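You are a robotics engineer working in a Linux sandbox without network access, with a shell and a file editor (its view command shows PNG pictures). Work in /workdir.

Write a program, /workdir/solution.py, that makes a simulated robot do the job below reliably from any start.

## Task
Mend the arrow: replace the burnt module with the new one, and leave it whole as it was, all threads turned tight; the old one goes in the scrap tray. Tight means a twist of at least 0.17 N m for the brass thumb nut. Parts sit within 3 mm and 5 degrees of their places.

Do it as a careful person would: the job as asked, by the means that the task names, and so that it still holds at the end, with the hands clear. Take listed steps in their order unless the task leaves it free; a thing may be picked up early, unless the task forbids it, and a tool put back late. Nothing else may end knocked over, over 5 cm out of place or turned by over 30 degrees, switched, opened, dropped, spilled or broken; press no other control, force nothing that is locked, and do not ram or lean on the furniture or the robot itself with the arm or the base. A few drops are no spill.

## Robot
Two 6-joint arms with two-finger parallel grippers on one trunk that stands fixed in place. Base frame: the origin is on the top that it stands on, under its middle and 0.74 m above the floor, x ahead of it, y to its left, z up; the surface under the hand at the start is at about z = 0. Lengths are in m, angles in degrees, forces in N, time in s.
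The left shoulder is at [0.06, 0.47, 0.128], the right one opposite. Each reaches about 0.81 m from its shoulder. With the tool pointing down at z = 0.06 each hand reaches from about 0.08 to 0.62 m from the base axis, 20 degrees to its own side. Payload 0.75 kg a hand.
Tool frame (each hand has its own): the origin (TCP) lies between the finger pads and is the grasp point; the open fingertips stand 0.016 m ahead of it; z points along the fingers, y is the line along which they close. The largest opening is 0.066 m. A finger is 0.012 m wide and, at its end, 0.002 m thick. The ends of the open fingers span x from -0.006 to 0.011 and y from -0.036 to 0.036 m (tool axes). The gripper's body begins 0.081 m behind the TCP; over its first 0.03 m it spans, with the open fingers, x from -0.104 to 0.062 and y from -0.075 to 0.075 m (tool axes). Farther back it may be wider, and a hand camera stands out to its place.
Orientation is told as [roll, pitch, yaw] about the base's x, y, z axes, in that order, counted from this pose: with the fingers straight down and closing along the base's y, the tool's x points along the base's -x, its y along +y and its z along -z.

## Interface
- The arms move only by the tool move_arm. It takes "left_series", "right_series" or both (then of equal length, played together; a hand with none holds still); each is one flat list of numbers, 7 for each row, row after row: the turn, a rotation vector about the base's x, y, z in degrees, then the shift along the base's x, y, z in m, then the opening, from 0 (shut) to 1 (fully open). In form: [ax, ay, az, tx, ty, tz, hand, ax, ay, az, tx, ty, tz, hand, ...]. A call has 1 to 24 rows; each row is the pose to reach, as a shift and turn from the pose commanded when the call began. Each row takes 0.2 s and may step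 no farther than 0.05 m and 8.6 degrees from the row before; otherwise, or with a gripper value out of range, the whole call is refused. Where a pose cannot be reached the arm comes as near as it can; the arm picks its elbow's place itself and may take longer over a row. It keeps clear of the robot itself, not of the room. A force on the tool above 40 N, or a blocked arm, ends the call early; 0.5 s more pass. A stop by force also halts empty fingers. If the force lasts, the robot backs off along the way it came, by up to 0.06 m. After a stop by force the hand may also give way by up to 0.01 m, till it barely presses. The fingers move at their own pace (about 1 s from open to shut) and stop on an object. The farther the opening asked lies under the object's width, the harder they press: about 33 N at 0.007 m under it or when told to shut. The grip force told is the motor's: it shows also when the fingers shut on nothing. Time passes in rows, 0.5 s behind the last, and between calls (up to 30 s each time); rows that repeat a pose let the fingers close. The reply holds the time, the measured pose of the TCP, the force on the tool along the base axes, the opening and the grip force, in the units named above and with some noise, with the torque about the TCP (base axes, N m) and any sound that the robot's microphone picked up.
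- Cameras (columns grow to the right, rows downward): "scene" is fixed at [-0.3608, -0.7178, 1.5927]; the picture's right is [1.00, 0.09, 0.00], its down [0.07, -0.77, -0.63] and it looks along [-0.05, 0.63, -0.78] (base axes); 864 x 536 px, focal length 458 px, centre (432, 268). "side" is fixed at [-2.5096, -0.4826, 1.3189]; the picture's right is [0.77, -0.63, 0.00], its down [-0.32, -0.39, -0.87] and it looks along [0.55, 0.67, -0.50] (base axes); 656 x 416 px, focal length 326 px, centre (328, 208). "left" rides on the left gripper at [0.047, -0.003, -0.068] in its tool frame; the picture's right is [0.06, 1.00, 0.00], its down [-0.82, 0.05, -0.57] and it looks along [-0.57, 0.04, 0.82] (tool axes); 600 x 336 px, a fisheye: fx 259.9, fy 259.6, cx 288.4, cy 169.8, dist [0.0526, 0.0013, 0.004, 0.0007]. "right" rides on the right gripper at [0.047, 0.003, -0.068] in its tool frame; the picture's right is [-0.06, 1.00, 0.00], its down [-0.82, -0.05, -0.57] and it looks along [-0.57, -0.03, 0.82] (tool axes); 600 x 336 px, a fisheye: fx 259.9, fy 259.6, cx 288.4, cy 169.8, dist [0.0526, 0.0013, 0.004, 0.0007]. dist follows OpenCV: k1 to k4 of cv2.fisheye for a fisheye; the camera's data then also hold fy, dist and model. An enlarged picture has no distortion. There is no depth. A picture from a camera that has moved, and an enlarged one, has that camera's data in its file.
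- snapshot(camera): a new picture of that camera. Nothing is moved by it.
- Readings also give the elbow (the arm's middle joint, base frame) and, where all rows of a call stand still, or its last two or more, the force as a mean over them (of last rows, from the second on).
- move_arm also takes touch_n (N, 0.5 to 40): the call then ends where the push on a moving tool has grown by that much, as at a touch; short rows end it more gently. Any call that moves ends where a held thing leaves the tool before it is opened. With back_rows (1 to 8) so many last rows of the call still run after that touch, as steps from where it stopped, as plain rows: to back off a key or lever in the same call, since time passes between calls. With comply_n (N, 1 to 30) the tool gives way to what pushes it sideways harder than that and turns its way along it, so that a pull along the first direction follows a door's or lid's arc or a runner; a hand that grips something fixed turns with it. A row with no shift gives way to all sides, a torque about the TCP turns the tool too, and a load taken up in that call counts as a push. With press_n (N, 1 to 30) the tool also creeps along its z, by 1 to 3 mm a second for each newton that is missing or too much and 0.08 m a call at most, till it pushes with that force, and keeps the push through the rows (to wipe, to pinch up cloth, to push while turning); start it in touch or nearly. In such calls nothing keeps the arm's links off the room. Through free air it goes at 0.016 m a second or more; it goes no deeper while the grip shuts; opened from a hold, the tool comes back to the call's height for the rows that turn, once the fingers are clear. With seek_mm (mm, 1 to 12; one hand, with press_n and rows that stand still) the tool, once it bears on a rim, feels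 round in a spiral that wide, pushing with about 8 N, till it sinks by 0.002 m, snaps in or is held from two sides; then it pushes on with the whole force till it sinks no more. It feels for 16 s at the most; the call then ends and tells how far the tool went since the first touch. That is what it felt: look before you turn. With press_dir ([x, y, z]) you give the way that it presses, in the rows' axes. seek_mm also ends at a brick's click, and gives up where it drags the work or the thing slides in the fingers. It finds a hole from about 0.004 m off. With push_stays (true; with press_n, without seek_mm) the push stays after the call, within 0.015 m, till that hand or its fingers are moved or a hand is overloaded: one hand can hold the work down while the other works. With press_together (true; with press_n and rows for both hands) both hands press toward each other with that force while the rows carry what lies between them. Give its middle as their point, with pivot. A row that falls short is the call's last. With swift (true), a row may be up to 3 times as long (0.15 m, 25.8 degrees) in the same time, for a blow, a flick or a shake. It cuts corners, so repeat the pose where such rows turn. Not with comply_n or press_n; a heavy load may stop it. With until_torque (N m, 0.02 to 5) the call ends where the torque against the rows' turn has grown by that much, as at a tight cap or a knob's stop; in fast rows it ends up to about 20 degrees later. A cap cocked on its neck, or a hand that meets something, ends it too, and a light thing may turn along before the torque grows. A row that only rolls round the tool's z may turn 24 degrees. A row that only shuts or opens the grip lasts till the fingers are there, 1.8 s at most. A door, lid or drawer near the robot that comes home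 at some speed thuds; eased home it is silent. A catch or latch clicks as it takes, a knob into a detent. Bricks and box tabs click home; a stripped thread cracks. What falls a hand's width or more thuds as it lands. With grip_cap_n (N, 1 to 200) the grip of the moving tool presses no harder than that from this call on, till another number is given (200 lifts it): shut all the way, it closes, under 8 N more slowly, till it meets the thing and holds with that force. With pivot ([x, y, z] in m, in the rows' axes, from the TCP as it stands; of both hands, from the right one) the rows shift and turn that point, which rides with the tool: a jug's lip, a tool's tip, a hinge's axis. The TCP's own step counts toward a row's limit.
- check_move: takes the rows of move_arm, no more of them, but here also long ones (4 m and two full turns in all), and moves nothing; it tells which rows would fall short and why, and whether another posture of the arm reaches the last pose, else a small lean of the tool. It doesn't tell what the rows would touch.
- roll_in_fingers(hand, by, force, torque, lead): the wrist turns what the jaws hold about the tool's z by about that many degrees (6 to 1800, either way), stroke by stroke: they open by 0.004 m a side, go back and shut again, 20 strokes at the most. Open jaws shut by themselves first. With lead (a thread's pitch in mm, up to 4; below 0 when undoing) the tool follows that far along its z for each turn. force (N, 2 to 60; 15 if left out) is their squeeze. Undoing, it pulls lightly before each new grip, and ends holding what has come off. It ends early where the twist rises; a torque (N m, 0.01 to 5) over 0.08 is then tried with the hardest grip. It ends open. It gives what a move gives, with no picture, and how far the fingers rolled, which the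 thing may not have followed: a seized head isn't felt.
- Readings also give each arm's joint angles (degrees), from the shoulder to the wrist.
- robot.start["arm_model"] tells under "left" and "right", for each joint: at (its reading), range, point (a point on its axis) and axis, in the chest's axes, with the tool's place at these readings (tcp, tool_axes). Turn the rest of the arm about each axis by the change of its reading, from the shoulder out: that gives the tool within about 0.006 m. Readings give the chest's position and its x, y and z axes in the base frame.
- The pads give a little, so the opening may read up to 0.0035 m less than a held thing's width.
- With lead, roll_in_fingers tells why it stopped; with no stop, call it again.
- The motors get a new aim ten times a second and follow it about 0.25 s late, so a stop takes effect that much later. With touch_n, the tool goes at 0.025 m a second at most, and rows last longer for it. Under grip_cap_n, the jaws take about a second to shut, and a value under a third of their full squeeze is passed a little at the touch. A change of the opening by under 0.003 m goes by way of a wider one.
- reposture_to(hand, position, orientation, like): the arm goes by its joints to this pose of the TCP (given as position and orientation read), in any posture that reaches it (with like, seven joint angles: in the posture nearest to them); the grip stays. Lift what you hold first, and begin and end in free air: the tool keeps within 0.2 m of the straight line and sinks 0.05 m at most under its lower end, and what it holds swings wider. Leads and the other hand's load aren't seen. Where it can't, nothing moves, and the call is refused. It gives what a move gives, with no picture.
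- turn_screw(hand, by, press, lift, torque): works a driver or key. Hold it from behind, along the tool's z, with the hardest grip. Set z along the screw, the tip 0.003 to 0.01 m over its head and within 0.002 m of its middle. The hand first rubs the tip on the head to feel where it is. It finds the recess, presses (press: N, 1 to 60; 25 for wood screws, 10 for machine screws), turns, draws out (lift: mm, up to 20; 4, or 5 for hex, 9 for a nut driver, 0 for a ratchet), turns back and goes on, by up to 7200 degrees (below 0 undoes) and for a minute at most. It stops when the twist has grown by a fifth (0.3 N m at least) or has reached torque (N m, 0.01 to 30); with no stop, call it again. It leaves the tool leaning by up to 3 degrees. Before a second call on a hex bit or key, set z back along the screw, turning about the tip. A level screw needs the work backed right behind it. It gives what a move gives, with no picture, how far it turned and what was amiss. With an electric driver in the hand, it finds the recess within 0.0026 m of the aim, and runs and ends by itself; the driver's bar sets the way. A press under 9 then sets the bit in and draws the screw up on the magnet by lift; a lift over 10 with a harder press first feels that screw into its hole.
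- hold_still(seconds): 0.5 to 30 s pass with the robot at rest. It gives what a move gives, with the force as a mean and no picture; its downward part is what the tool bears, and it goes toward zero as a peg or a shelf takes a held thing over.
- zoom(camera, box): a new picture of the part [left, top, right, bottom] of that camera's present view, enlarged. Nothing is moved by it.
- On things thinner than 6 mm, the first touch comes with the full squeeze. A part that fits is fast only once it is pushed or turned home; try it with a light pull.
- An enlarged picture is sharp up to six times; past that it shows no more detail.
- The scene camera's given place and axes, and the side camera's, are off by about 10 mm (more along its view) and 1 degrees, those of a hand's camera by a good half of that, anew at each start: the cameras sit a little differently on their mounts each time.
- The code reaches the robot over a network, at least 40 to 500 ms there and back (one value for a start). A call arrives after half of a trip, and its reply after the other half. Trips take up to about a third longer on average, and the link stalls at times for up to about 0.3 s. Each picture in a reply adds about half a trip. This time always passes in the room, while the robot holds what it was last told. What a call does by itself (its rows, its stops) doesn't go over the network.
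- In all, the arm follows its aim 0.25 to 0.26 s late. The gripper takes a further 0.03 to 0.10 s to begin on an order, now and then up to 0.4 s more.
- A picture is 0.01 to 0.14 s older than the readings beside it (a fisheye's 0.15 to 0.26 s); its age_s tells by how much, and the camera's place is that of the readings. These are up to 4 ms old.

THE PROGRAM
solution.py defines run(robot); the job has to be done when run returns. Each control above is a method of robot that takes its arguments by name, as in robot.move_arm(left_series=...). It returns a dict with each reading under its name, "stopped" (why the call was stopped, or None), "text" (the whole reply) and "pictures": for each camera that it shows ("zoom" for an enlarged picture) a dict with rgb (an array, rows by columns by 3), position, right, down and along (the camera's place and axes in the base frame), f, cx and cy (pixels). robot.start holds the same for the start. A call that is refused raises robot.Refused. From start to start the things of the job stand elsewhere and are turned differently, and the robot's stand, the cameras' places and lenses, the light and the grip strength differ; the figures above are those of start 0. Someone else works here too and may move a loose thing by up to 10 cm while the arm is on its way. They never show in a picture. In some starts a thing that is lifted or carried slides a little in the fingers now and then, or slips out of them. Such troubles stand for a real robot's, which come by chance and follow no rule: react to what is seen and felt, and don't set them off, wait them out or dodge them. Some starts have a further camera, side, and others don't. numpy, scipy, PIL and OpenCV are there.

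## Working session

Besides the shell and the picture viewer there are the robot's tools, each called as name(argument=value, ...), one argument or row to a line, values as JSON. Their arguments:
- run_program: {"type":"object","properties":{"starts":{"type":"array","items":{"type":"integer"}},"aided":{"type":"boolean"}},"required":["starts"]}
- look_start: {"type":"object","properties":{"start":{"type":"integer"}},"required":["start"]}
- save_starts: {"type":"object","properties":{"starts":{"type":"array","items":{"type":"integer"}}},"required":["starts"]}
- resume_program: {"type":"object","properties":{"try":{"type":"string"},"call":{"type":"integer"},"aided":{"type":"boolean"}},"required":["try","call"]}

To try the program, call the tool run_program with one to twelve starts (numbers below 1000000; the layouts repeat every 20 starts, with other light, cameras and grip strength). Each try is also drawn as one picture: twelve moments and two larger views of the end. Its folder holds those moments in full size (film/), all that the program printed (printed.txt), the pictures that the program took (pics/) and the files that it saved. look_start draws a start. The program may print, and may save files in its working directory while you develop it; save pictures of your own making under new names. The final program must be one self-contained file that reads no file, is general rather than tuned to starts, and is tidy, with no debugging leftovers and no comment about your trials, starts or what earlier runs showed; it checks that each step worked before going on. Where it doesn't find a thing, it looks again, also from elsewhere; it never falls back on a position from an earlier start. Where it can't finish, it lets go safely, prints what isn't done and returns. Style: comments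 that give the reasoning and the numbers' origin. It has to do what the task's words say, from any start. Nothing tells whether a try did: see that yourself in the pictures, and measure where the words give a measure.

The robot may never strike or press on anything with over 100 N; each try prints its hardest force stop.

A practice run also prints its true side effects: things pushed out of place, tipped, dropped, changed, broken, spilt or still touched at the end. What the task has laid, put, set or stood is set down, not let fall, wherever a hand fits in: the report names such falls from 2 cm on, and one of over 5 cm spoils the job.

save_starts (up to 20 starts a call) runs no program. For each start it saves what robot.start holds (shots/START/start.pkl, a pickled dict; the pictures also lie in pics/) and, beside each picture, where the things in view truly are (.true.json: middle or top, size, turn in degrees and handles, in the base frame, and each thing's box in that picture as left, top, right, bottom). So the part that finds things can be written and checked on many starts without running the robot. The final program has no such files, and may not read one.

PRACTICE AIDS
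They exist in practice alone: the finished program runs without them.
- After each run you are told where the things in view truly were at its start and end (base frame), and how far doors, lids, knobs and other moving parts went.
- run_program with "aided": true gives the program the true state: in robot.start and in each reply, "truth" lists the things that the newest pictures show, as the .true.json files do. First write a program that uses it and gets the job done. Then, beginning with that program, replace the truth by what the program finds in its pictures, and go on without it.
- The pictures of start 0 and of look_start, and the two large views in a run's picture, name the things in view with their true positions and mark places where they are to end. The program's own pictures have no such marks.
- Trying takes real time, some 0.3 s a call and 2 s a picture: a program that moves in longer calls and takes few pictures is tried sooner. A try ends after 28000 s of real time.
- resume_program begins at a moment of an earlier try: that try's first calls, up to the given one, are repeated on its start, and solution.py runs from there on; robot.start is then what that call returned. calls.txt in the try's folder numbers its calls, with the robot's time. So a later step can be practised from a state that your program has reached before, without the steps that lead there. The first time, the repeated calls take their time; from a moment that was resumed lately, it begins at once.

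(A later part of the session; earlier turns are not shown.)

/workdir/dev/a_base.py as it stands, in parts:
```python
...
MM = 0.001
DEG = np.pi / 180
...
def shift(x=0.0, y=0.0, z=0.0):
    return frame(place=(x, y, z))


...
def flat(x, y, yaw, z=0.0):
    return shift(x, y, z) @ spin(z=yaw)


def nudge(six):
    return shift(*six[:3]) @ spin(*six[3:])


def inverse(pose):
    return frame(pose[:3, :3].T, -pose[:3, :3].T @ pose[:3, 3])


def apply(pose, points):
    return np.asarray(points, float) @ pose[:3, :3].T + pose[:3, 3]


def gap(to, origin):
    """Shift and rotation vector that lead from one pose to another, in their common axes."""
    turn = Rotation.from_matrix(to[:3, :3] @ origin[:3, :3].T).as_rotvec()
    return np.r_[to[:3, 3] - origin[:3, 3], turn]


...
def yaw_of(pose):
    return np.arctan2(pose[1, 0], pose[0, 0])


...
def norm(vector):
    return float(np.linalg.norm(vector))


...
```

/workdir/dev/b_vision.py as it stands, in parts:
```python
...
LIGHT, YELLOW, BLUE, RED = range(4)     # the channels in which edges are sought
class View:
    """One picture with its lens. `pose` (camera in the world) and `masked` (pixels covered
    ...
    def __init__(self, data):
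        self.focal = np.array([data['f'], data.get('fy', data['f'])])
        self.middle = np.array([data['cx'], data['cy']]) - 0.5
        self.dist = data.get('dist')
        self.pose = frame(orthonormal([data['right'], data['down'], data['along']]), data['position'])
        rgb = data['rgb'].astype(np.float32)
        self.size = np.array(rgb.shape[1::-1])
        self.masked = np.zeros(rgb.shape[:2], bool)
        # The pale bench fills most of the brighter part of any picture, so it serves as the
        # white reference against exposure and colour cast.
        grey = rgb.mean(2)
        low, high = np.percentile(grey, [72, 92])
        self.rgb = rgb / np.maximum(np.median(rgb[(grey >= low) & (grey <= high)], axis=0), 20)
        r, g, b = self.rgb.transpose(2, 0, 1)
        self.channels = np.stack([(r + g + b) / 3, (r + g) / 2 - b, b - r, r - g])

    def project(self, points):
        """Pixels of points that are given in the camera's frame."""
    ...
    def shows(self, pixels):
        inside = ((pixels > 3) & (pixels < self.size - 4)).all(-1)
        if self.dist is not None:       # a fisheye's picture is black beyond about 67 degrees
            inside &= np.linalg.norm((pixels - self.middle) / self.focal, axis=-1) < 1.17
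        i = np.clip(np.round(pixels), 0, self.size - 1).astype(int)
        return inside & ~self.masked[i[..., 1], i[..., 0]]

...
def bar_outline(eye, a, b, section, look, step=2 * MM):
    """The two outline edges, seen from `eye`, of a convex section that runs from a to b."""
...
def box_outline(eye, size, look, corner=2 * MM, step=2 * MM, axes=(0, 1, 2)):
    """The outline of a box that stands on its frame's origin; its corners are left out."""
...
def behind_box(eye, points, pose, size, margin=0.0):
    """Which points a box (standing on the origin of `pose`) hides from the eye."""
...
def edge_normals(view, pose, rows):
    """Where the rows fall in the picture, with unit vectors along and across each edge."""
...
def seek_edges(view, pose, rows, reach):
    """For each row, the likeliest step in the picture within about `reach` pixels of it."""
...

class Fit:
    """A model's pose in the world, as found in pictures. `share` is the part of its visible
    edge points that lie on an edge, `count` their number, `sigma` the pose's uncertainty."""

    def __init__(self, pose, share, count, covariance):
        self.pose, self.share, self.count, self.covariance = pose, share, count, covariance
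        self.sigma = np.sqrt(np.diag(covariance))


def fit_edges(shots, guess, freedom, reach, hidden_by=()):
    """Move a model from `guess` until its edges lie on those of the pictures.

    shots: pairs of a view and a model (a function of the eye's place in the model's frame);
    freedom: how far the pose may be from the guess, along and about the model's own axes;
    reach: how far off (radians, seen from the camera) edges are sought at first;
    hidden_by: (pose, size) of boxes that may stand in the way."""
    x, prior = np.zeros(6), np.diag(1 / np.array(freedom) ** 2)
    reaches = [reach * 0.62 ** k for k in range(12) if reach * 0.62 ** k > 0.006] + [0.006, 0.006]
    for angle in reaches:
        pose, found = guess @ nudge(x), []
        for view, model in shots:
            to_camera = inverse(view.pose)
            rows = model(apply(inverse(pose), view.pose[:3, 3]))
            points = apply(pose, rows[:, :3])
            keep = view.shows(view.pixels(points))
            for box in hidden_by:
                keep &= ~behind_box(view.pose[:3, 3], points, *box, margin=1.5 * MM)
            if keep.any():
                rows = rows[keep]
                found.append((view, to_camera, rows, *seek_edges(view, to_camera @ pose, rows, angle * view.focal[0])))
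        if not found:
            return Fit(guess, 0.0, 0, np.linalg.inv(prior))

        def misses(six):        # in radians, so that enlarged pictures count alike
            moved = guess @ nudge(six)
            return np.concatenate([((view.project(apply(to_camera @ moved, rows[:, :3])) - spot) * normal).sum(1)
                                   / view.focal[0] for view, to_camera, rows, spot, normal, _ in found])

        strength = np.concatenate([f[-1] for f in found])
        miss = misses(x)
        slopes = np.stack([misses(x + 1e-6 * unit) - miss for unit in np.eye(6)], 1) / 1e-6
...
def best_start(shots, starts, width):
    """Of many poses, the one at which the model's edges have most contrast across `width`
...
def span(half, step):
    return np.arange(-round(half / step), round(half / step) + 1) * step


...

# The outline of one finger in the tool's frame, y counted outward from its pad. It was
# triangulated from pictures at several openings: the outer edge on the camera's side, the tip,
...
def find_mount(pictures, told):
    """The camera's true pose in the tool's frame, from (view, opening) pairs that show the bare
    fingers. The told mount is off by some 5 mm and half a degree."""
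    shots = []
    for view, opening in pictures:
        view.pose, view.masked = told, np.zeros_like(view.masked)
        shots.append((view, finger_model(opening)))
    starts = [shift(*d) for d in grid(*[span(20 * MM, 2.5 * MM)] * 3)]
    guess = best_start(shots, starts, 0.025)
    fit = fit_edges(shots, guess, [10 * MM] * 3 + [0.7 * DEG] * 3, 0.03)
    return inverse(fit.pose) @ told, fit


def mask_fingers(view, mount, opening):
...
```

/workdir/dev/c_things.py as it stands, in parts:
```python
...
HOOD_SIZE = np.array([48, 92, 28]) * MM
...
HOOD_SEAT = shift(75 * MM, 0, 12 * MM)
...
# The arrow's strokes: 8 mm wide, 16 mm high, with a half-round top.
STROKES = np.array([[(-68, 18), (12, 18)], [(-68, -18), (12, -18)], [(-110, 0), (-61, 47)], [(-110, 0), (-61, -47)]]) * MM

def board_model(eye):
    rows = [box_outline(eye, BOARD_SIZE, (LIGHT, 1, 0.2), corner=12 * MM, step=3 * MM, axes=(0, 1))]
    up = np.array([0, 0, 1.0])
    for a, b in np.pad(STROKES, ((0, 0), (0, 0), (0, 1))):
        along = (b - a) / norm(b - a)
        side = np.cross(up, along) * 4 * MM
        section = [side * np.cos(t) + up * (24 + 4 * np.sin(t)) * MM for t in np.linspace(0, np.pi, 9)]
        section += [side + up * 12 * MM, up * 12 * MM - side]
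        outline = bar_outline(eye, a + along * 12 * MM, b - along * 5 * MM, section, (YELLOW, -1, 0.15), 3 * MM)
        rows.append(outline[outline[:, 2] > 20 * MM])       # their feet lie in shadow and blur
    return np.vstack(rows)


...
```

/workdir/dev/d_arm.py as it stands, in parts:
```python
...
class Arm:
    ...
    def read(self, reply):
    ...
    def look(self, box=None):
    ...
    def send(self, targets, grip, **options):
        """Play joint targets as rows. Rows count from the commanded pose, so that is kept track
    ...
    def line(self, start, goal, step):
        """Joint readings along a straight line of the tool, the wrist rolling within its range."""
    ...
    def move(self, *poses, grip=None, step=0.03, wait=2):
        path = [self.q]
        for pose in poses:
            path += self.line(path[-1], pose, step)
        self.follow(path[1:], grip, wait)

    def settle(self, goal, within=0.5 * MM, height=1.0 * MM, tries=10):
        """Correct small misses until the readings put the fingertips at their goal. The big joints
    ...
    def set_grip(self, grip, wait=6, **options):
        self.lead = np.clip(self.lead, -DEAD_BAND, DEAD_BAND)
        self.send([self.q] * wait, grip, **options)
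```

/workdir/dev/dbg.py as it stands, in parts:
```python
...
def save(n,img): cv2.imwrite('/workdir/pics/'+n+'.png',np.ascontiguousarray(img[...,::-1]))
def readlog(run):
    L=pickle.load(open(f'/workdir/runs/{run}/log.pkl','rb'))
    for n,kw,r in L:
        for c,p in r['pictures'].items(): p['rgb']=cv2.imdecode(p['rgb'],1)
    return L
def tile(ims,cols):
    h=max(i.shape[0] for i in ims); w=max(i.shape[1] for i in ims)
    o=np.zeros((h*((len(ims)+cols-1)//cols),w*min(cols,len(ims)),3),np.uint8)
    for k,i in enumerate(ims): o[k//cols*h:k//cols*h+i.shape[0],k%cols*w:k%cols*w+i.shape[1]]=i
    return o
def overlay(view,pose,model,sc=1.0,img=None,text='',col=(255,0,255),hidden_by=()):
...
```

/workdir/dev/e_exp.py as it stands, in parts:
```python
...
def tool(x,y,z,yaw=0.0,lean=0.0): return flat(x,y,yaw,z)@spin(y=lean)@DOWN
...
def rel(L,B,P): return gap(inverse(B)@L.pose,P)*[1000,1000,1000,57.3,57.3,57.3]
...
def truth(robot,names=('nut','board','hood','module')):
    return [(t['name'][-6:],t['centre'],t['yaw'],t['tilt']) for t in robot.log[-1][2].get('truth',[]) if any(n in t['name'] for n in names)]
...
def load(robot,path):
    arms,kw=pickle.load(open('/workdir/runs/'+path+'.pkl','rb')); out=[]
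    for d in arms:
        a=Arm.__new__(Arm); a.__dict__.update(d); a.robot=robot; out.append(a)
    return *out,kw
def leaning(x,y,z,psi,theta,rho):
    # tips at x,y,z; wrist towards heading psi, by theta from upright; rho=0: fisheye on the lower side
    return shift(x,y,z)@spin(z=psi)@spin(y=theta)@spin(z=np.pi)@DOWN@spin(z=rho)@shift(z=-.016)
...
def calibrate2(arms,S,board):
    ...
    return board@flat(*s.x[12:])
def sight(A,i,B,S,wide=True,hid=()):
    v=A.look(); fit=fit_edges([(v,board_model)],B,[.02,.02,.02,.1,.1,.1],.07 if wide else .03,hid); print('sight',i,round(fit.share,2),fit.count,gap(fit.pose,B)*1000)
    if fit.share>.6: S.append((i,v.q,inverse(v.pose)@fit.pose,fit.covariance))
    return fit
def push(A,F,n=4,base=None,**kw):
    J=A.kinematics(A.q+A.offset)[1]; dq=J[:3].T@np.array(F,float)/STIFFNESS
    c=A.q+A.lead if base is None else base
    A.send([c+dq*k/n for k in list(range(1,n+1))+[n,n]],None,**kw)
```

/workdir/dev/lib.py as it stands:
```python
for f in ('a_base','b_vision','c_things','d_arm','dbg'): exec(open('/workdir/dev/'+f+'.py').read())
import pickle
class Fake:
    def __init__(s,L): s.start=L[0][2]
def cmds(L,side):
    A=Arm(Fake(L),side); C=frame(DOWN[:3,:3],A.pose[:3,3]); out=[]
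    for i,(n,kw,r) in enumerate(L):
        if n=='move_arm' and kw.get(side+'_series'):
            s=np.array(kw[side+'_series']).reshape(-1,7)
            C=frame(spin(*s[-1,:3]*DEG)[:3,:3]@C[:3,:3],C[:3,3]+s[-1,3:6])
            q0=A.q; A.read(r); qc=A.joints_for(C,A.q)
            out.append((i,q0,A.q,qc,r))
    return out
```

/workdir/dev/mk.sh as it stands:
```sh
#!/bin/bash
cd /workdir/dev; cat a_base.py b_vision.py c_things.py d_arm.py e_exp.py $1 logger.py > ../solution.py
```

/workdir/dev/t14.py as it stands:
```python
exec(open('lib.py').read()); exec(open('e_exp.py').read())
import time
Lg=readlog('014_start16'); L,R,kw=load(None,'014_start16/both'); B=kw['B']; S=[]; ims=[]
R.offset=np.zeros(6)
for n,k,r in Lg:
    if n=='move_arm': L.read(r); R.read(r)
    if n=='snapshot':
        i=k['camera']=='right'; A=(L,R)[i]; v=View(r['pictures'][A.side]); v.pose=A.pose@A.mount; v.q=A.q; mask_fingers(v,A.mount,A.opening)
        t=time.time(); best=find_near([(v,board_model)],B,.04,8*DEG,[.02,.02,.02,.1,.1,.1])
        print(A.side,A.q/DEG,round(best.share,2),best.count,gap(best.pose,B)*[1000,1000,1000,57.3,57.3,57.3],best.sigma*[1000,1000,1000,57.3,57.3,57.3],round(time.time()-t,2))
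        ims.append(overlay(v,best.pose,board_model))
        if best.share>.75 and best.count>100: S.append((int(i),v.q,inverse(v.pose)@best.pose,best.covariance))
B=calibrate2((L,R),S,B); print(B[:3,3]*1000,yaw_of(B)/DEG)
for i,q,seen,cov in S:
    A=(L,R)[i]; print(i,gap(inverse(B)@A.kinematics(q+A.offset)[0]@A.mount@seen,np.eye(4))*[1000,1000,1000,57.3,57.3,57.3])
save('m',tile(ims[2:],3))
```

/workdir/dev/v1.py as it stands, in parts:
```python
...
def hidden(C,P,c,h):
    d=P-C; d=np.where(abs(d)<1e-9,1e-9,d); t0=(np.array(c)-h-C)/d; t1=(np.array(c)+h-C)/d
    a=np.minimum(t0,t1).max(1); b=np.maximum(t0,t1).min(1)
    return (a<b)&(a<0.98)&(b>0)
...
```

View /workdir/pics/m.png

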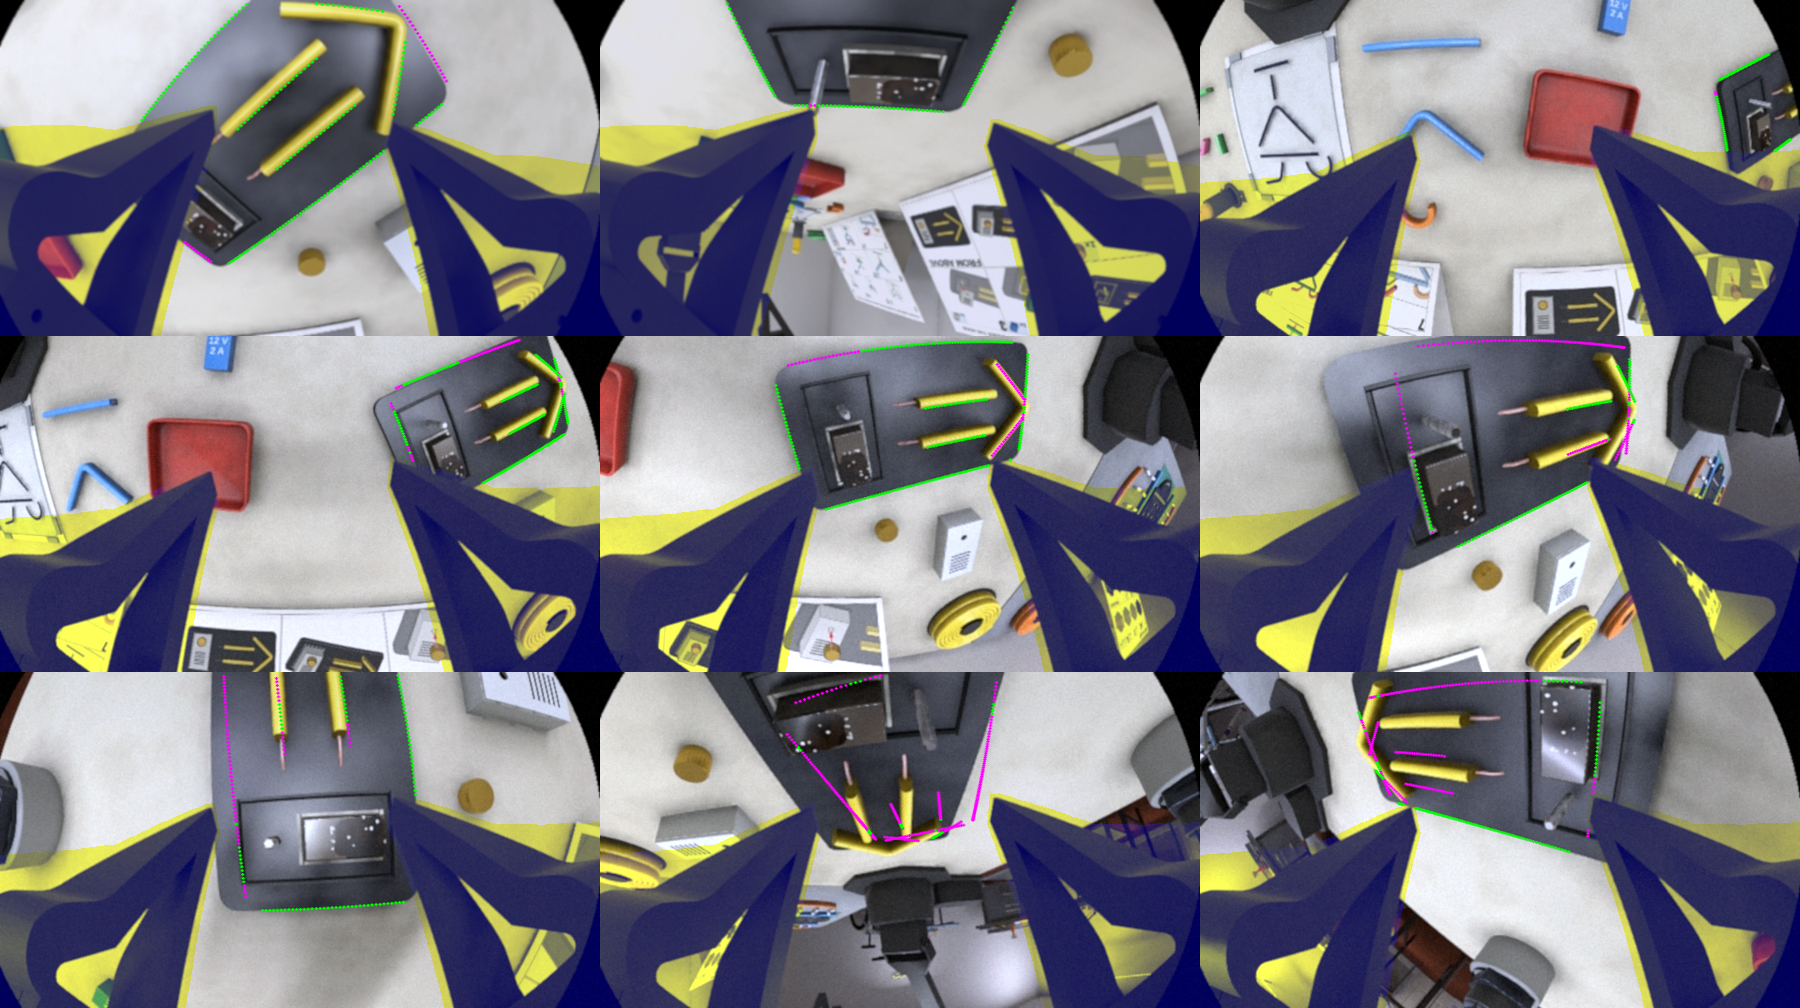

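```bash
cd /workdir/dev; python3 - <<'EOF'
s=open('b_vision.py').read()
a=s.index("class Fit:"); b=s.index("# The outline of one finger")
new='''class Fit:
    """A model's pose in the world, as found in pictures. `share` is the part of its visible
    edge points that lie on an edge, `count` their number, `sigma` the pose's uncertainty."""

    def __init__(self, pose, share, count, covariance):
        self.pose, self.share, self.count, self.covariance = pose, share, count, covariance
        self.sigma = np.sqrt(np.diag(covariance))


def visible_rows(view, model, pose, hidden_by):
    rows = model(apply(inverse(pose), view.pose[:3, 3]))
    points = apply(pose, rows[:, :3])
    keep = view.shows(view.pixels(points))
    for box in hidden_by:
        keep &= ~behind_box(view.pose[:3, 3], points, *box, margin=1.0 * MM)
    return rows[keep]


def search(view, model, guess, doubt, hidden_by, seed):
    """Draw poses round a guess, keep those whose edges have most contrast, and draw anew round
    them, ever more finely. This takes a fit past the wrong edges that lie near the right ones."""
    draw, mean, to_camera = np.random.default_rng(seed), np.zeros(6), inverse(view.pose)
    spread, weight = doubt, np.linalg.inv(doubt)
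    for _ in range(9):
        rows = visible_rows(view, model, guess @ nudge(mean), hidden_by)
        rows = rows[::len(rows) // 110 + 1]
        if len(rows) < 5:
            break
        x = mean + draw.standard_normal((700, 6)) @ np.linalg.cholesky(spread).T
        moved = np.einsum('kij,nj->kni', Rotation.from_rotvec(x[:, 3:]).as_matrix(), rows[:, :3]) + x[:, None, :3]
        pixels = view.project(apply(to_camera @ guess, moved))
        normal = edge_normals(view, to_camera @ guess @ nudge(mean), rows)[2]
        width = max(0.5 * np.median((pixels * normal).sum(2).std(0)), 0.006 * view.focal[0])
        blurred = np.array([cv2.blur(c, (2 * int(width * 0.7) + 1,) * 2) for c in view.channels])
        outer, inner = (np.clip(np.round(pixels + way * width * normal), 0, view.size - 1).astype(int) for way in (1, -1))
        channel = rows[:, 9].astype(int)
        step = blurred[channel, outer[..., 1], outer[..., 0]] - blurred[channel, inner[..., 1], inner[..., 0]]
        step = np.where(rows[:, 10] == 0, abs(step) / 2, step * rows[:, 10])
        score = (np.clip(step / rows[:, 11], -1, 2) * view.shows(pixels)).mean(1) - 0.004 * ((x @ weight) * x).sum(1)
        best = x[np.argsort(-score)[:35]]
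        mean, spread = best.mean(0), np.cov(best.T) + 0.15 * spread
        if width <= 0.006 * view.focal[0]:
            break
    return mean


def fit_edges(shots, guess, doubt, x, hidden_by):
    """Move a model from the pose `guess` nudged by x until its edges lie on those of the pictures."""
    prior = np.linalg.inv(doubt)
    for angle in (0.025, 0.015, 0.009, 0.006, 0.006):     # how far off edges are sought, in radians
        pose, found = guess @ nudge(x), []
        for view, model in shots:
            rows, to_camera = visible_rows(view, model, pose, hidden_by), inverse(view.pose)
            if len(rows):
                found.append((view, to_camera, rows, *seek_edges(view, to_camera @ pose, rows, angle * view.focal[0])))
        if not found:
            return Fit(guess, 0.0, 0, doubt)

        def misses(six):        # in radians, so that enlarged pictures count alike
            moved = guess @ nudge(six)
            return np.concatenate([((view.project(apply(to_camera @ moved, rows[:, :3])) - spot) * normal).sum(1)
                                   / view.focal[0] for view, to_camera, rows, spot, normal, _ in found])

        strength = np.concatenate([f[-1] for f in found])
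        miss = misses(x)
        slopes = np.stack([misses(x + 1e-6 * unit) - miss for unit in np.eye(6)], 1) / 1e-6
        for k in range(5):
            scale = max(0.002, angle / (1.5 + k))
            # Neighbouring points err together, so five of them count as one.
            weight = strength / (1 + (miss / scale) ** 2) ** 2 / scale ** 2 / 5
            information = slopes.T @ (slopes * weight[:, None]) + prior
            change = -np.linalg.solve(information, slopes.T @ (weight * miss) + prior @ x)
            x, miss = x + change, miss + slopes @ change
    good = (abs(miss) < 0.004) & (strength > 0.2)
    return Fit(guess @ nudge(x), good.mean(), int(good.sum()), np.linalg.inv(information))


def locate(shots, guess, freedom, hidden_by=(), tries=3, enough=0.9):
    """The best fit of a model near a guess.

    shots: pairs of a view and a model (a function of the eye's place in the model's frame), all
    taken from one place; freedom: how far the thing may be from the guess, along and about its
    own axes; hidden_by: (pose, size) of boxes that may stand in the way."""
    view, model = shots[0]
    camera = inverse(guess) @ view.pose
    turn = camera[:3, :3]
    lever = np.block([[turn, np.cross(camera[:3, 3], turn.T).T], [np.zeros((3, 3)), turn]]) * view.doubt
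    doubt = np.diag(np.square(freedom)) + lever @ lever.T
    fits = [fit_edges(shots, guess, doubt, np.zeros(6), hidden_by)]
    for seed in range(tries):
        if seed and max(fit.share for fit in fits) > enough:
            break
        fits.append(fit_edges(shots, guess, doubt, search(view, model, guess, doubt, hidden_by, seed), hidden_by))
    return max(fits, key=lambda fit: fit.share * fit.count)


def grid(*axes):
    return np.stack(np.meshgrid(*axes, indexing='ij'), -1).reshape(-1, len(axes))


'''
s=s[:a]+new+s[b:]
s=s.replace('''    starts = [shift(*d) for d in grid(*[span(20 * MM, 2.5 * MM)] * 3)]
    guess = best_start(shots, starts, 0.025)
    fit = fit_edges(shots, guess, [10 * MM] * 3 + [0.7 * DEG] * 3, 0.03)
''','''    fit = locate(shots, np.eye(4), [7 * MM] * 3 + [0.7 * DEG] * 3, tries=5)
''').replace("view.pose, view.masked = told, np.zeros_like(view.masked)","view.pose, view.doubt, view.masked = told, np.zeros(6), np.zeros_like(view.masked)")
s=s.replace("        self.masked = np.zeros(rgb.shape[:2], bool)\n","        self.masked, self.doubt = np.zeros(rgb.shape[:2], bool), np.zeros(6)\n")
open('b_vision.py','w').write(s)
EOF
sed -i 's/t=time.time(); best=find_near.*/v.doubt=np.array([.012]*3+[3.5*DEG]*3); t=time.time(); best=locate([(v,board_model)],B,[.005,.005,.001,.003,.003,.02])/' t14.py; python3 t14.py
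```

```text
left [63.56 17.17 92.15  2.93 70.79 93.25] 0.89 179 [-0.06 -0.17  0.27 -0.04  0.09  0.  ] [0.19 0.13 0.25 0.31 0.28 0.11] 0.91
left [ 55.46   4.98 100.9   12.71  74.79  82.75] 0.88 200 [ 0.1  -0.11 -0.19 -0.08  0.13 -0.03] [0.38 0.11 0.26 0.28 0.38 0.12] 0.64
left [ 56.85   3.19 111.61   9.09  73.13  38.99] 0.84 172 [-0.87  1.76 -0.26 -0.01 -0.06 -0.02] [0.25 0.09 0.26 0.24 0.33 0.16] 0.72
left [ 57.52  -3.48 130.8    8.6   18.09  -7.89] 0.98 90 [ 0.61 -1.04  0.2   0.17 -0.26  0.11] [0.65 0.41 0.47 0.36 0.4  0.26] 0.27
right [42.63 -0.41 97.44 13.54 96.83 43.32] 1.0 78 [-4.55 15.43 27.    3.4   3.78 -3.84] [3.2  2.23 3.67 1.28 1.58 0.74] 0.56
right [ 57.72  29.89  55.61  17.25 105.19  60.87] 0.85 195 [-19.73   1.06  19.72   0.9    5.98  -2.73] [1.26 0.26 0.67 0.39 0.58 0.21] 0.78
right [64.29 39.36 44.64 20.1  85.76 42.26] 0.78 216 [-17.81  -7.    12.96   1.05   6.31  -2.17] [0.2  0.17 0.45 0.29 0.29 0.17] 0.69
right [59.06 37.09 66.82 37.57 62.83 23.99] 0.73 146 [-4.92  3.66 17.94  1.47  5.45 -4.31] [3.8  0.86 1.02 0.54 0.52 0.4 ] 1.24
right [ 59.03  38.01  64.57  38.07  64.16 113.8 ] 1.0 131 [-4.1  -3.82 19.19  1.92  5.66 -3.48] [0.24 0.11 0.28 0.32 0.47 0.16] 0.28
right [ 58.89  37.94  65.49  38.94  64.21 -66.41] 0.81 189 [-4.73  0.28 19.56  2.34  5.21 -3.87] [1.22 0.14 0.12 0.26 0.14 0.09] 0.65
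right [  58.92   37.82   64.63   37.56   64.2  -156.29] 0.75 154 [-5.76  1.75 21.1   1.44  4.78 -2.51] [2.67 0.48 0.78 0.4  0.52 0.46] 0.79
offset [ 0.8   1.26 -1.7  -2.62  0.76 -2.34  1.97  0.18  0.44 -5.75 -1.9  -0.35] res [1.58 0.56 0.59 1.25 0.71 0.95]
[229.8  154.95   0.  ] -63.24337914489635
0 [ 0.16 -0.29 -0.31 -0.05  0.07  0.04]
0 [ 0.39  0.35  0.19 -0.13  0.02 -0.05]
0 [-1.35 -0.01  0.17  0.05  0.01 -0.03]
1 [-3.64  0.46 -0.15 -0.79 -0.55 -0.21]
1 [ 0.15 -0.22 -0.19 -0.54  0.15  0.15]
1 [ 0.8  -0.4  -0.03  0.04 -0.06  0.15]
1 [-3.42  0.02 -0.06  0.62  0.11 -0.14]
1 [-4.99  0.32  1.4   0.57 -0.92  1.11]
```

View /workdir/pics/m.png

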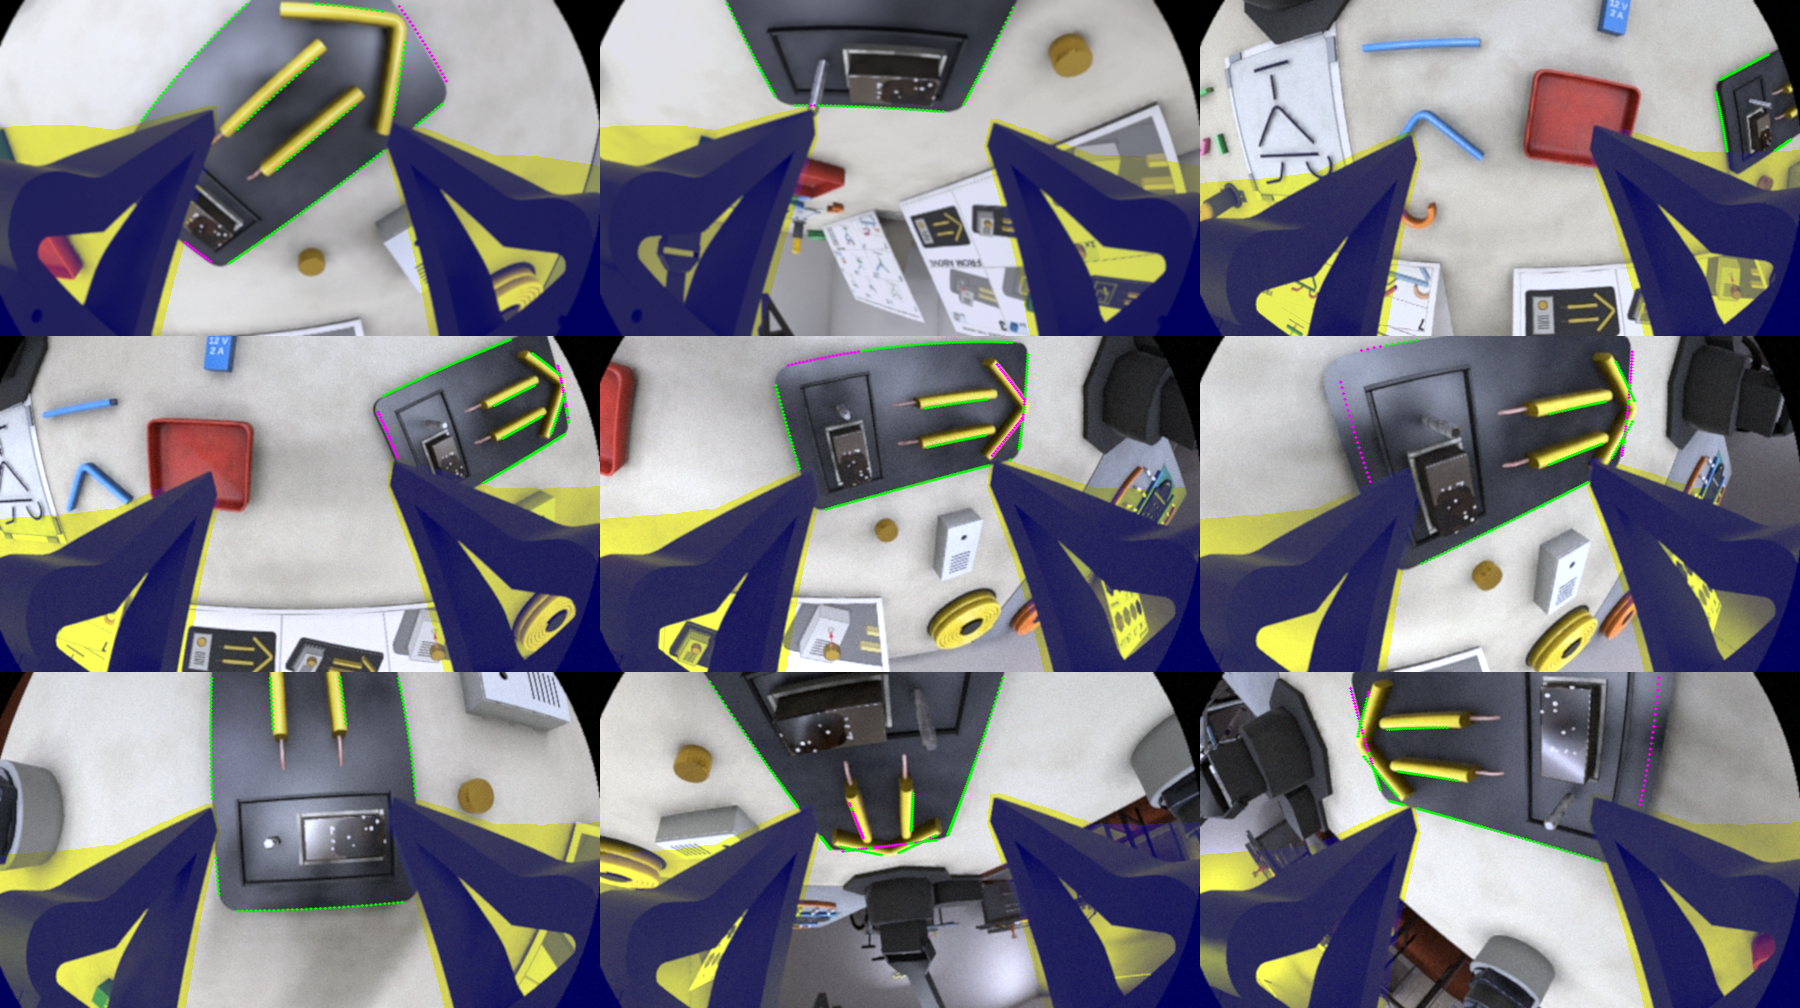

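```bash
cd /workdir/dev; cat >> dbg.py <<'EOF'
def bundle(items,make,p0,sig,reaches=(.03,.02,.012,.008,.006,.006),posesig=(.01,.01,.01,.1,.1,.1)):
    # items: [views, pose, hidden(pose)->boxes, tag]; make(p,tag)->model ; rows must keep their count for fixed eye
    from scipy.optimize import least_squares
    names=list(p0); p=np.array([p0[k] for k in names],float); pp=p.copy(); sg=np.array([sig.get(k,5.) if isinstance(sig,dict) else sig for k in names])
    D=lambda p:dict(zip(names,p))
    for ang in reaches:
        F=[]
        for k,(views,pose,hid,tag) in enumerate(items):
            for v in views:
                eye=apply(inverse(pose),v.pose[:3,3]); rows=make(D(p),tag)(eye); P=apply(pose,rows[:,:3]); keep=v.shows(v.pixels(P))
                for box in hid(pose): keep&=~behind_box(v.pose[:3,3],P,*box,margin=.001)
                if not keep.any(): continue
                spot,nrm,w=seek_edges(v,inverse(v.pose)@pose,rows[keep],ang*v.focal[0])
                G=[]
                for j in range(len(p)):
                    r2=make(D(p+np.eye(len(p))[j]*1e-3),tag)(eye)
                    G.append((r2[keep,:3]-rows[keep,:3])/1e-3 if len(r2)==len(rows) and abs(r2[:,:3]-rows[:,:3]).max()<1e-4 else np.zeros((keep.sum(),3)))
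                F.append((k,v,rows[keep,:3],np.array(G),spot,nrm,w))
        n=len(p); x=np.zeros(n+6*len(items))
        def res(f,dp,six):
            k,v,P,G,spot,nrm,w=f
            return ((v.pixels(apply(items[k][1]@nudge(six),P+np.einsum('j,jni->ni',dp,G)))-spot)*nrm).sum(1)/v.focal[0]
        Js=[];rs=[]
        for f in F:
            r0=res(f,np.zeros(n),np.zeros(6)); J=np.zeros((len(r0),len(x)))
            for j in range(n): J[:,j]=(res(f,np.eye(n)[j]*1e-3,np.zeros(6))-r0)/1e-3
            for j in range(6): J[:,n+6*f[0]+j]=(res(f,np.zeros(n),np.eye(6)[j]*1e-6)-r0)/1e-6
            Js.append(J); rs.append(r0)
        J=np.vstack(Js); r0=np.concatenate(rs); w0=np.concatenate([f[-1] for f in F]); pr=np.r_[1/sg**2,np.tile(1/np.array(posesig)**2,len(items))]; x0=np.r_[p-pp,np.zeros(len(x)-n)]
        for it in range(8):
            r=r0+J@x; sc=max(.002,ang/(1+it*.5)); w=w0/(1+(r/sc)**2)**2/sc**2/5; H=J.T@(J*w[:,None])+np.diag(pr)
            x=x-np.linalg.solve(H,J.T@(w*r)+pr*(x+x0))
        p=p+x[:n]
        for k in range(len(items)): items[k][1]=items[k][1]@nudge(x[n+6*k:n+6*k+6])
    r=r0+J@x; print('share',((abs(r)<.004)&(w0>.2)).mean(),'rms',np.sqrt(np.median(r[w0>.2]**2))*1.48)
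    s=np.sqrt(np.diag(np.linalg.inv(H)))[:n]; print('  '.join(f'{k}={v:.2f}±{e:.2f}' for k,v,e in zip(names,p,s)))
    return D(p)
def views_of(run,arms,kinds=('snapshot',),first=0):
    out=[]
    for c,(n,k,r) in enumerate(readlog(run)):
        if n=='move_arm':
            for A in arms: A.read(r)
        if n in kinds and k['camera'] in('left','right') and c>=first:
            A=arms[k['camera']=='right']; v=View(r['pictures']['zoom' if n=='zoom' else A.side]); v.pose=A.pose@A.mount; v.q=A.q; v.side=A.side; v.call=c; v.opening=A.opening; v.tool=A.pose; v.truth=r.get('truth'); mask_fingers(v,A.mount,A.opening); out.append(v)
    return out
EOF
cat > t15.py <<'EOF'
exec(open('lib.py').read()); exec(open('e_exp.py').read())
L,R,kw=load(None,'014_start16/both'); B=kw['B']; R.offset=np.array([1.97,0.18,0.44,-5.75,-1.9,-0.35])*DEG; L.offset=np.array([0.8,1.26,-1.7,-2.62,0.76,-2.34])*DEG
B=flat(.2298,.15495,-63.24*DEG)@shift(.003)
V=views_of('014_start16',(L,R)); V=V[:4]+V[5:]
V+= [v for v in views_of('010_start16',(L,R)) if v.call<20]
def make(p,tag):
    def model(eye):
        rows=[box_outline(eye,np.array([240,132,p['h']])*MM,(LIGHT,1,.2),corner=12*MM,step=3*MM,axes=(0,1))]; up=np.array([0,0,1.])
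        ST=np.array([[(-68,p['sy']),(12,p['sy'])],[(-68,-p['sy']),(12,-p['sy'])],[(p['ax'],0),(p['ex'],47)],[(p['ax'],0),(p['ex'],-47)]])*MM
        for a,b in np.pad(ST,((0,0),(0,0),(0,1))):
            along=(b-a)/norm(b-a); side=np.cross(up,along)*p['r']*MM
            section=[side*np.cos(t)+up*(p['zc']+p['r']*np.sin(t))*MM for t in np.linspace(0,np.pi,9)]+[side+up*12*MM,up*12*MM-side]
            o=bar_outline(eye,a+along*12*MM,b-along*5*MM,section,(YELLOW,-1,.15),3*MM); rows.append(o[o[:,2]>20*MM])
        return np.vstack(rows)
    return model
items=[[[v],B.copy(),lambda P:[(P@HOOD_SEAT,HOOD_SIZE)] if v.call<20 and False else [],0] for v in V]
p=dict(h=12,sy=18,ax=-114,ex=-65,r=4,zc=24)
for it in items: it[0][0].doubt=np.array([.003]*3+[.02]*3); it[1]=locate([(it[0][0],make(p,0))],B,[.002]*3+[.01]*3).pose
p=bundle(items,make,p,5.)
for it in items: print(it[0][0].side,gap(it[1],B)*[1000,1000,1000,57.3,57.3,57.3])
save('m',tile([overlay(it[0][0],it[1],make(p,0)) for it in items],4))
EOF
python3 t15.py
```

```text
share 0.9178651326302333 rms 0.00042166744591630326
h=11.98±1.96  sy=18.11±0.05  ax=-112.63±0.34  ex=-64.11±0.31  r=4.21±0.09  zc=24.08±1.96
left [-1.52  2.37 -0.34  0.21  0.16  0.05]
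left [-0.85  2.38  0.14  0.16  0.11 -0.05]
left [-0.56  1.09 -0.14  0.42 -0.05  0.04]
left [-0.08  0.72  0.94  0.33 -0.18  0.14]
right [-0.67  2.26 -0.35  0.04  0.91  0.09]
right [-1.49  2.45 -0.26  0.12  0.58  0.17]
right [-0.52  2.05 -0.29 -0.03  0.47 -0.04]
right [-1.23  1.76 -0.06  0.01  0.38  0.1 ]
right [-0.8   2.25  0.03  0.26  0.09 -0.16]
right [-1.39  2.3   0.22  0.6   0.42 -0.12]
left [-0.57  3.01  0.46  0.44 -0.17 -0.67]
left [-0.3   2.87  0.47  0.36 -0.2  -0.62]
left [-0.88  1.86  0.05  0.12  0.19 -0.64]
left [-0.63  0.65  0.01  0.29 -0.13 -0.69]
left [-1.28  1.7  -0.58  0.2   0.19 -0.51]
```

View /workdir/pics/m.png

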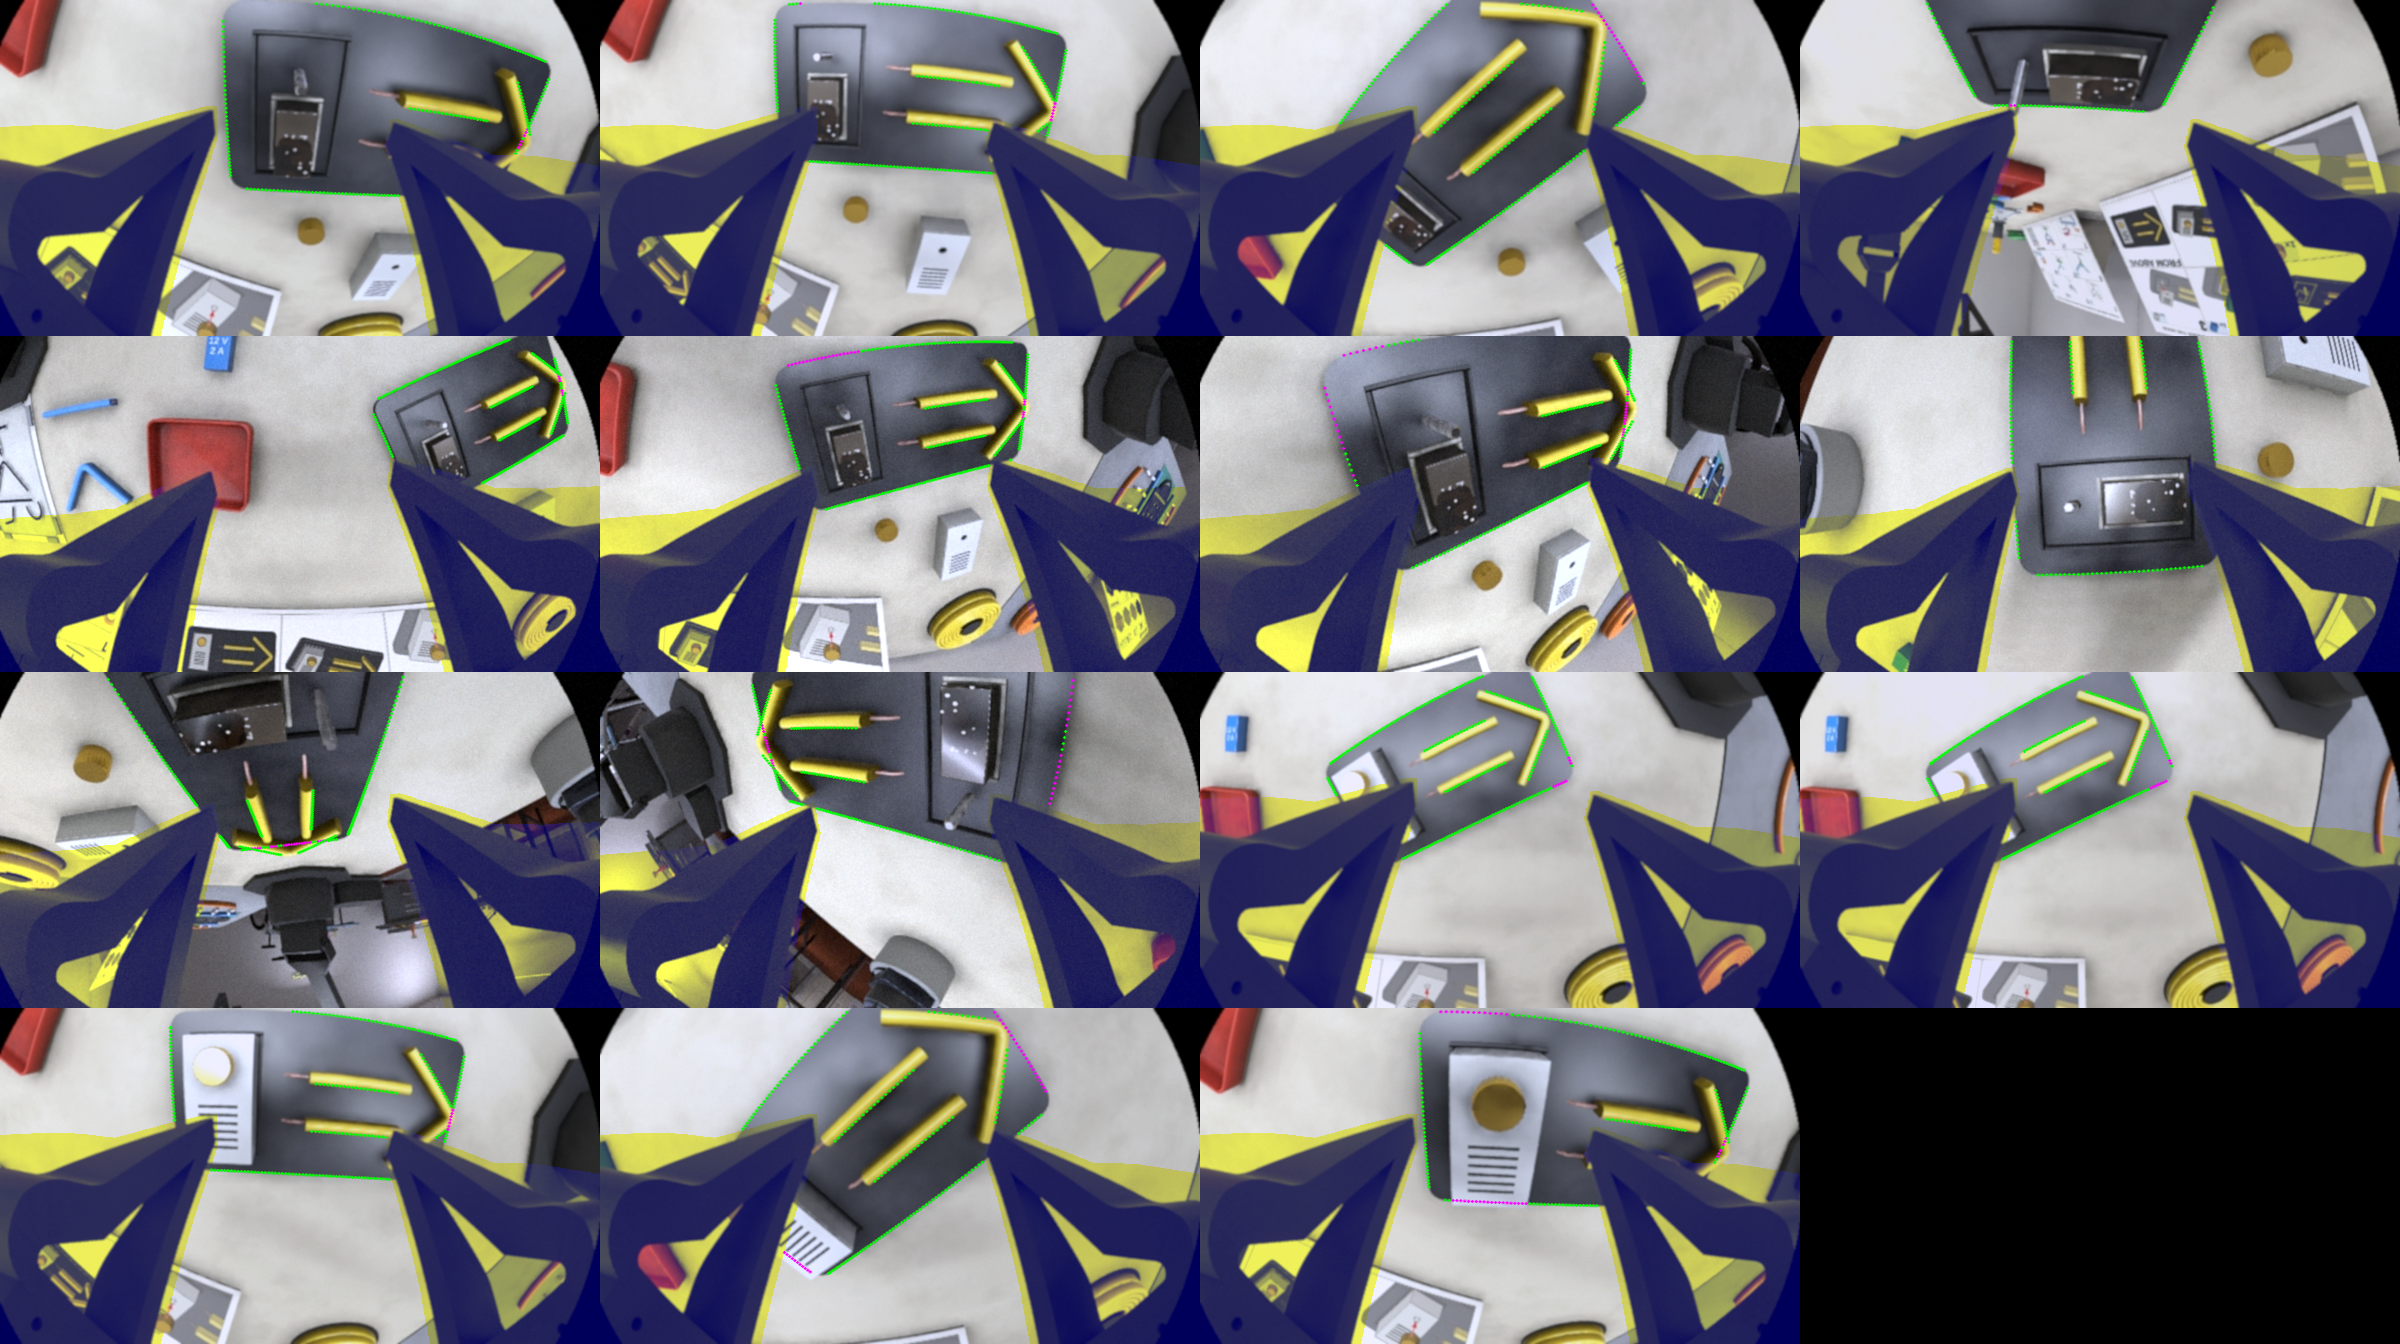

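```bash
cd /workdir/dev; python3 - <<'EOF'
s=open('c_things.py').read()
s=s.replace("[(-68, 18), (12, 18)], [(-68, -18), (12, -18)], [(-110, 0), (-61, 47)], [(-110, 0), (-61, -47)]]) * MM","[(-68, 18.1), (12, 18.1)], [(-68, -18.1), (12, -18.1)],\n                    [(-112.6, 0), (-64.1, 47)], [(-112.6, 0), (-64.1, -47)]]) * MM")
s=s.replace("np.cross(up, along) * 4 * MM","np.cross(up, along) * 4.2 * MM").replace("(24 + 4 * np.sin(t))","(24.1 + 4.2 * np.sin(t))").replace("(LIGHT, 1, 0.2)","(LIGHT, 1, 0.13)")
open('c_things.py','w').write(s)
s=open('e_exp.py').read()
a=s.index('def sight('); b=s.index('def push(')
s=s[:a]+'''U=np.array([1000]*3+[57.3]*3)
def sight(A,i,B,S,wide=False,hid=()):
    v=A.look(); v.doubt=np.array([.012]*3+[3.5*DEG]*3)*(1 if wide else .25); fit=locate([(v,board_model)],B,[.002,.002,.001,.003,.003,.01],hid); print('sight',i,round(fit.share,2),fit.count,gap(fit.pose,B)*U)
    if fit.share>.75: S.append((i,v.q,inverse(v.pose)@fit.pose,fit.covariance))
    return fit
def relook(L,B,hid=()):
    v=L.look(); v.doubt=np.array([.001]*3+[.3*DEG]*3); fit=locate([(v,board_model)],B,[.002,.002,.0005,.002,.002,.01],hid); print('relook',round(fit.share,2),fit.count,gap(fit.pose,B)*U); return fit.pose
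'''+s[b:]
open('e_exp.py','w').write(s)
EOF
cat > x6.py <<'EOF'
def run(robot):
    L,R,kw=load(robot,'010_start16/open'); B=kw['B']; S=[]
    for P in (tool(.075,-.02,.10,np.pi/2,0),tool(.02,0,.14,np.pi/2,10*DEG),tool(-.03,.0,.10,np.pi/2-.8,10*DEG),leaning(.05,.016,.07,np.pi,35*DEG,0)):
        L.move(B@P); sight(L,0,B,S)
    L.move(tool(.24,.38,.2))
    R.mount,fit=find_mount([(R.look(),R.opening),(R.look([135,30,465,336]),R.opening)],R.mount); print(fit.share,R.mount[:3,3]*1000)
    for k,P in enumerate((leaning(.11,0,.14,0,20*DEG,np.pi/2),leaning(.111,.016,.07,0,35*DEG,np.pi/2),leaning(.111,.016,.07,0,35*DEG,np.pi))):
        R.move(B@P); sight(R,1,B,S,k==0); B=calibrate2((L,R),S,B)
    print(B[:3,3],yaw_of(B)/DEG,truth(robot))
    keep(robot,'both',L,R,B=B,S=S)
    H=leaning(.111,.016,.012,0,35*DEG,np.pi)
    R.move(B@shift(z=.02)@H,grip=0,step=.01); R.settle(B@shift(z=.02)@H,1*MM,2*MM); BR=relook(R,B)
    R.send([q+R.lead for q in R.line(R.q,BR@shift(z=-.015)@H,.002)],None,touch_n=4); print(R.reply['stopped'],rel(R,BR,H),R.force)
    R.look(); push(R,[0,0,-18]); print('pushed',rel(R,BR,H),R.force); R.look()
    G=leaning(.075,.016,.022,np.pi,35*DEG,0)
    L.move(B@shift(-.02,0,.04)@G,grip=.8); B=relook(L,B); L.move(B@shift(-.01,0,.015)@G,step=.005); L.settle(B@shift(-.01,0,.015)@G); B=relook(L,B)
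    L.move(B@G,step=.003); L.settle(B@G); L.look([170,0,430,260]); print(rel(L,B,G),L.force)
    keep(robot,'held',L,R,B=B,S=S)
    L.set_grip(0.,grip_cap_n=200); print(L.opening,rel(L,B,G),L.force); robot.zoom(camera='scene',box=[400,240,560,400]); robot.zoom(camera='side',box=[200,120,400,260])
    for k in range(14):
        push(L,[0,0,2],n=1); L.look(); print(k,rel(L,B,G),L.force,R.force,L.opening,[l for l in L.reply['text'].split('\n') if 'sound' in l or 'click' in l],truth(robot,('board','burnt')))
        if rel(L,B,G)[2]>12: break
    keep(robot,'pulled',L,R,B=B,S=S)
EOF
./mk.sh x6.py
```

```text
(no output)
```

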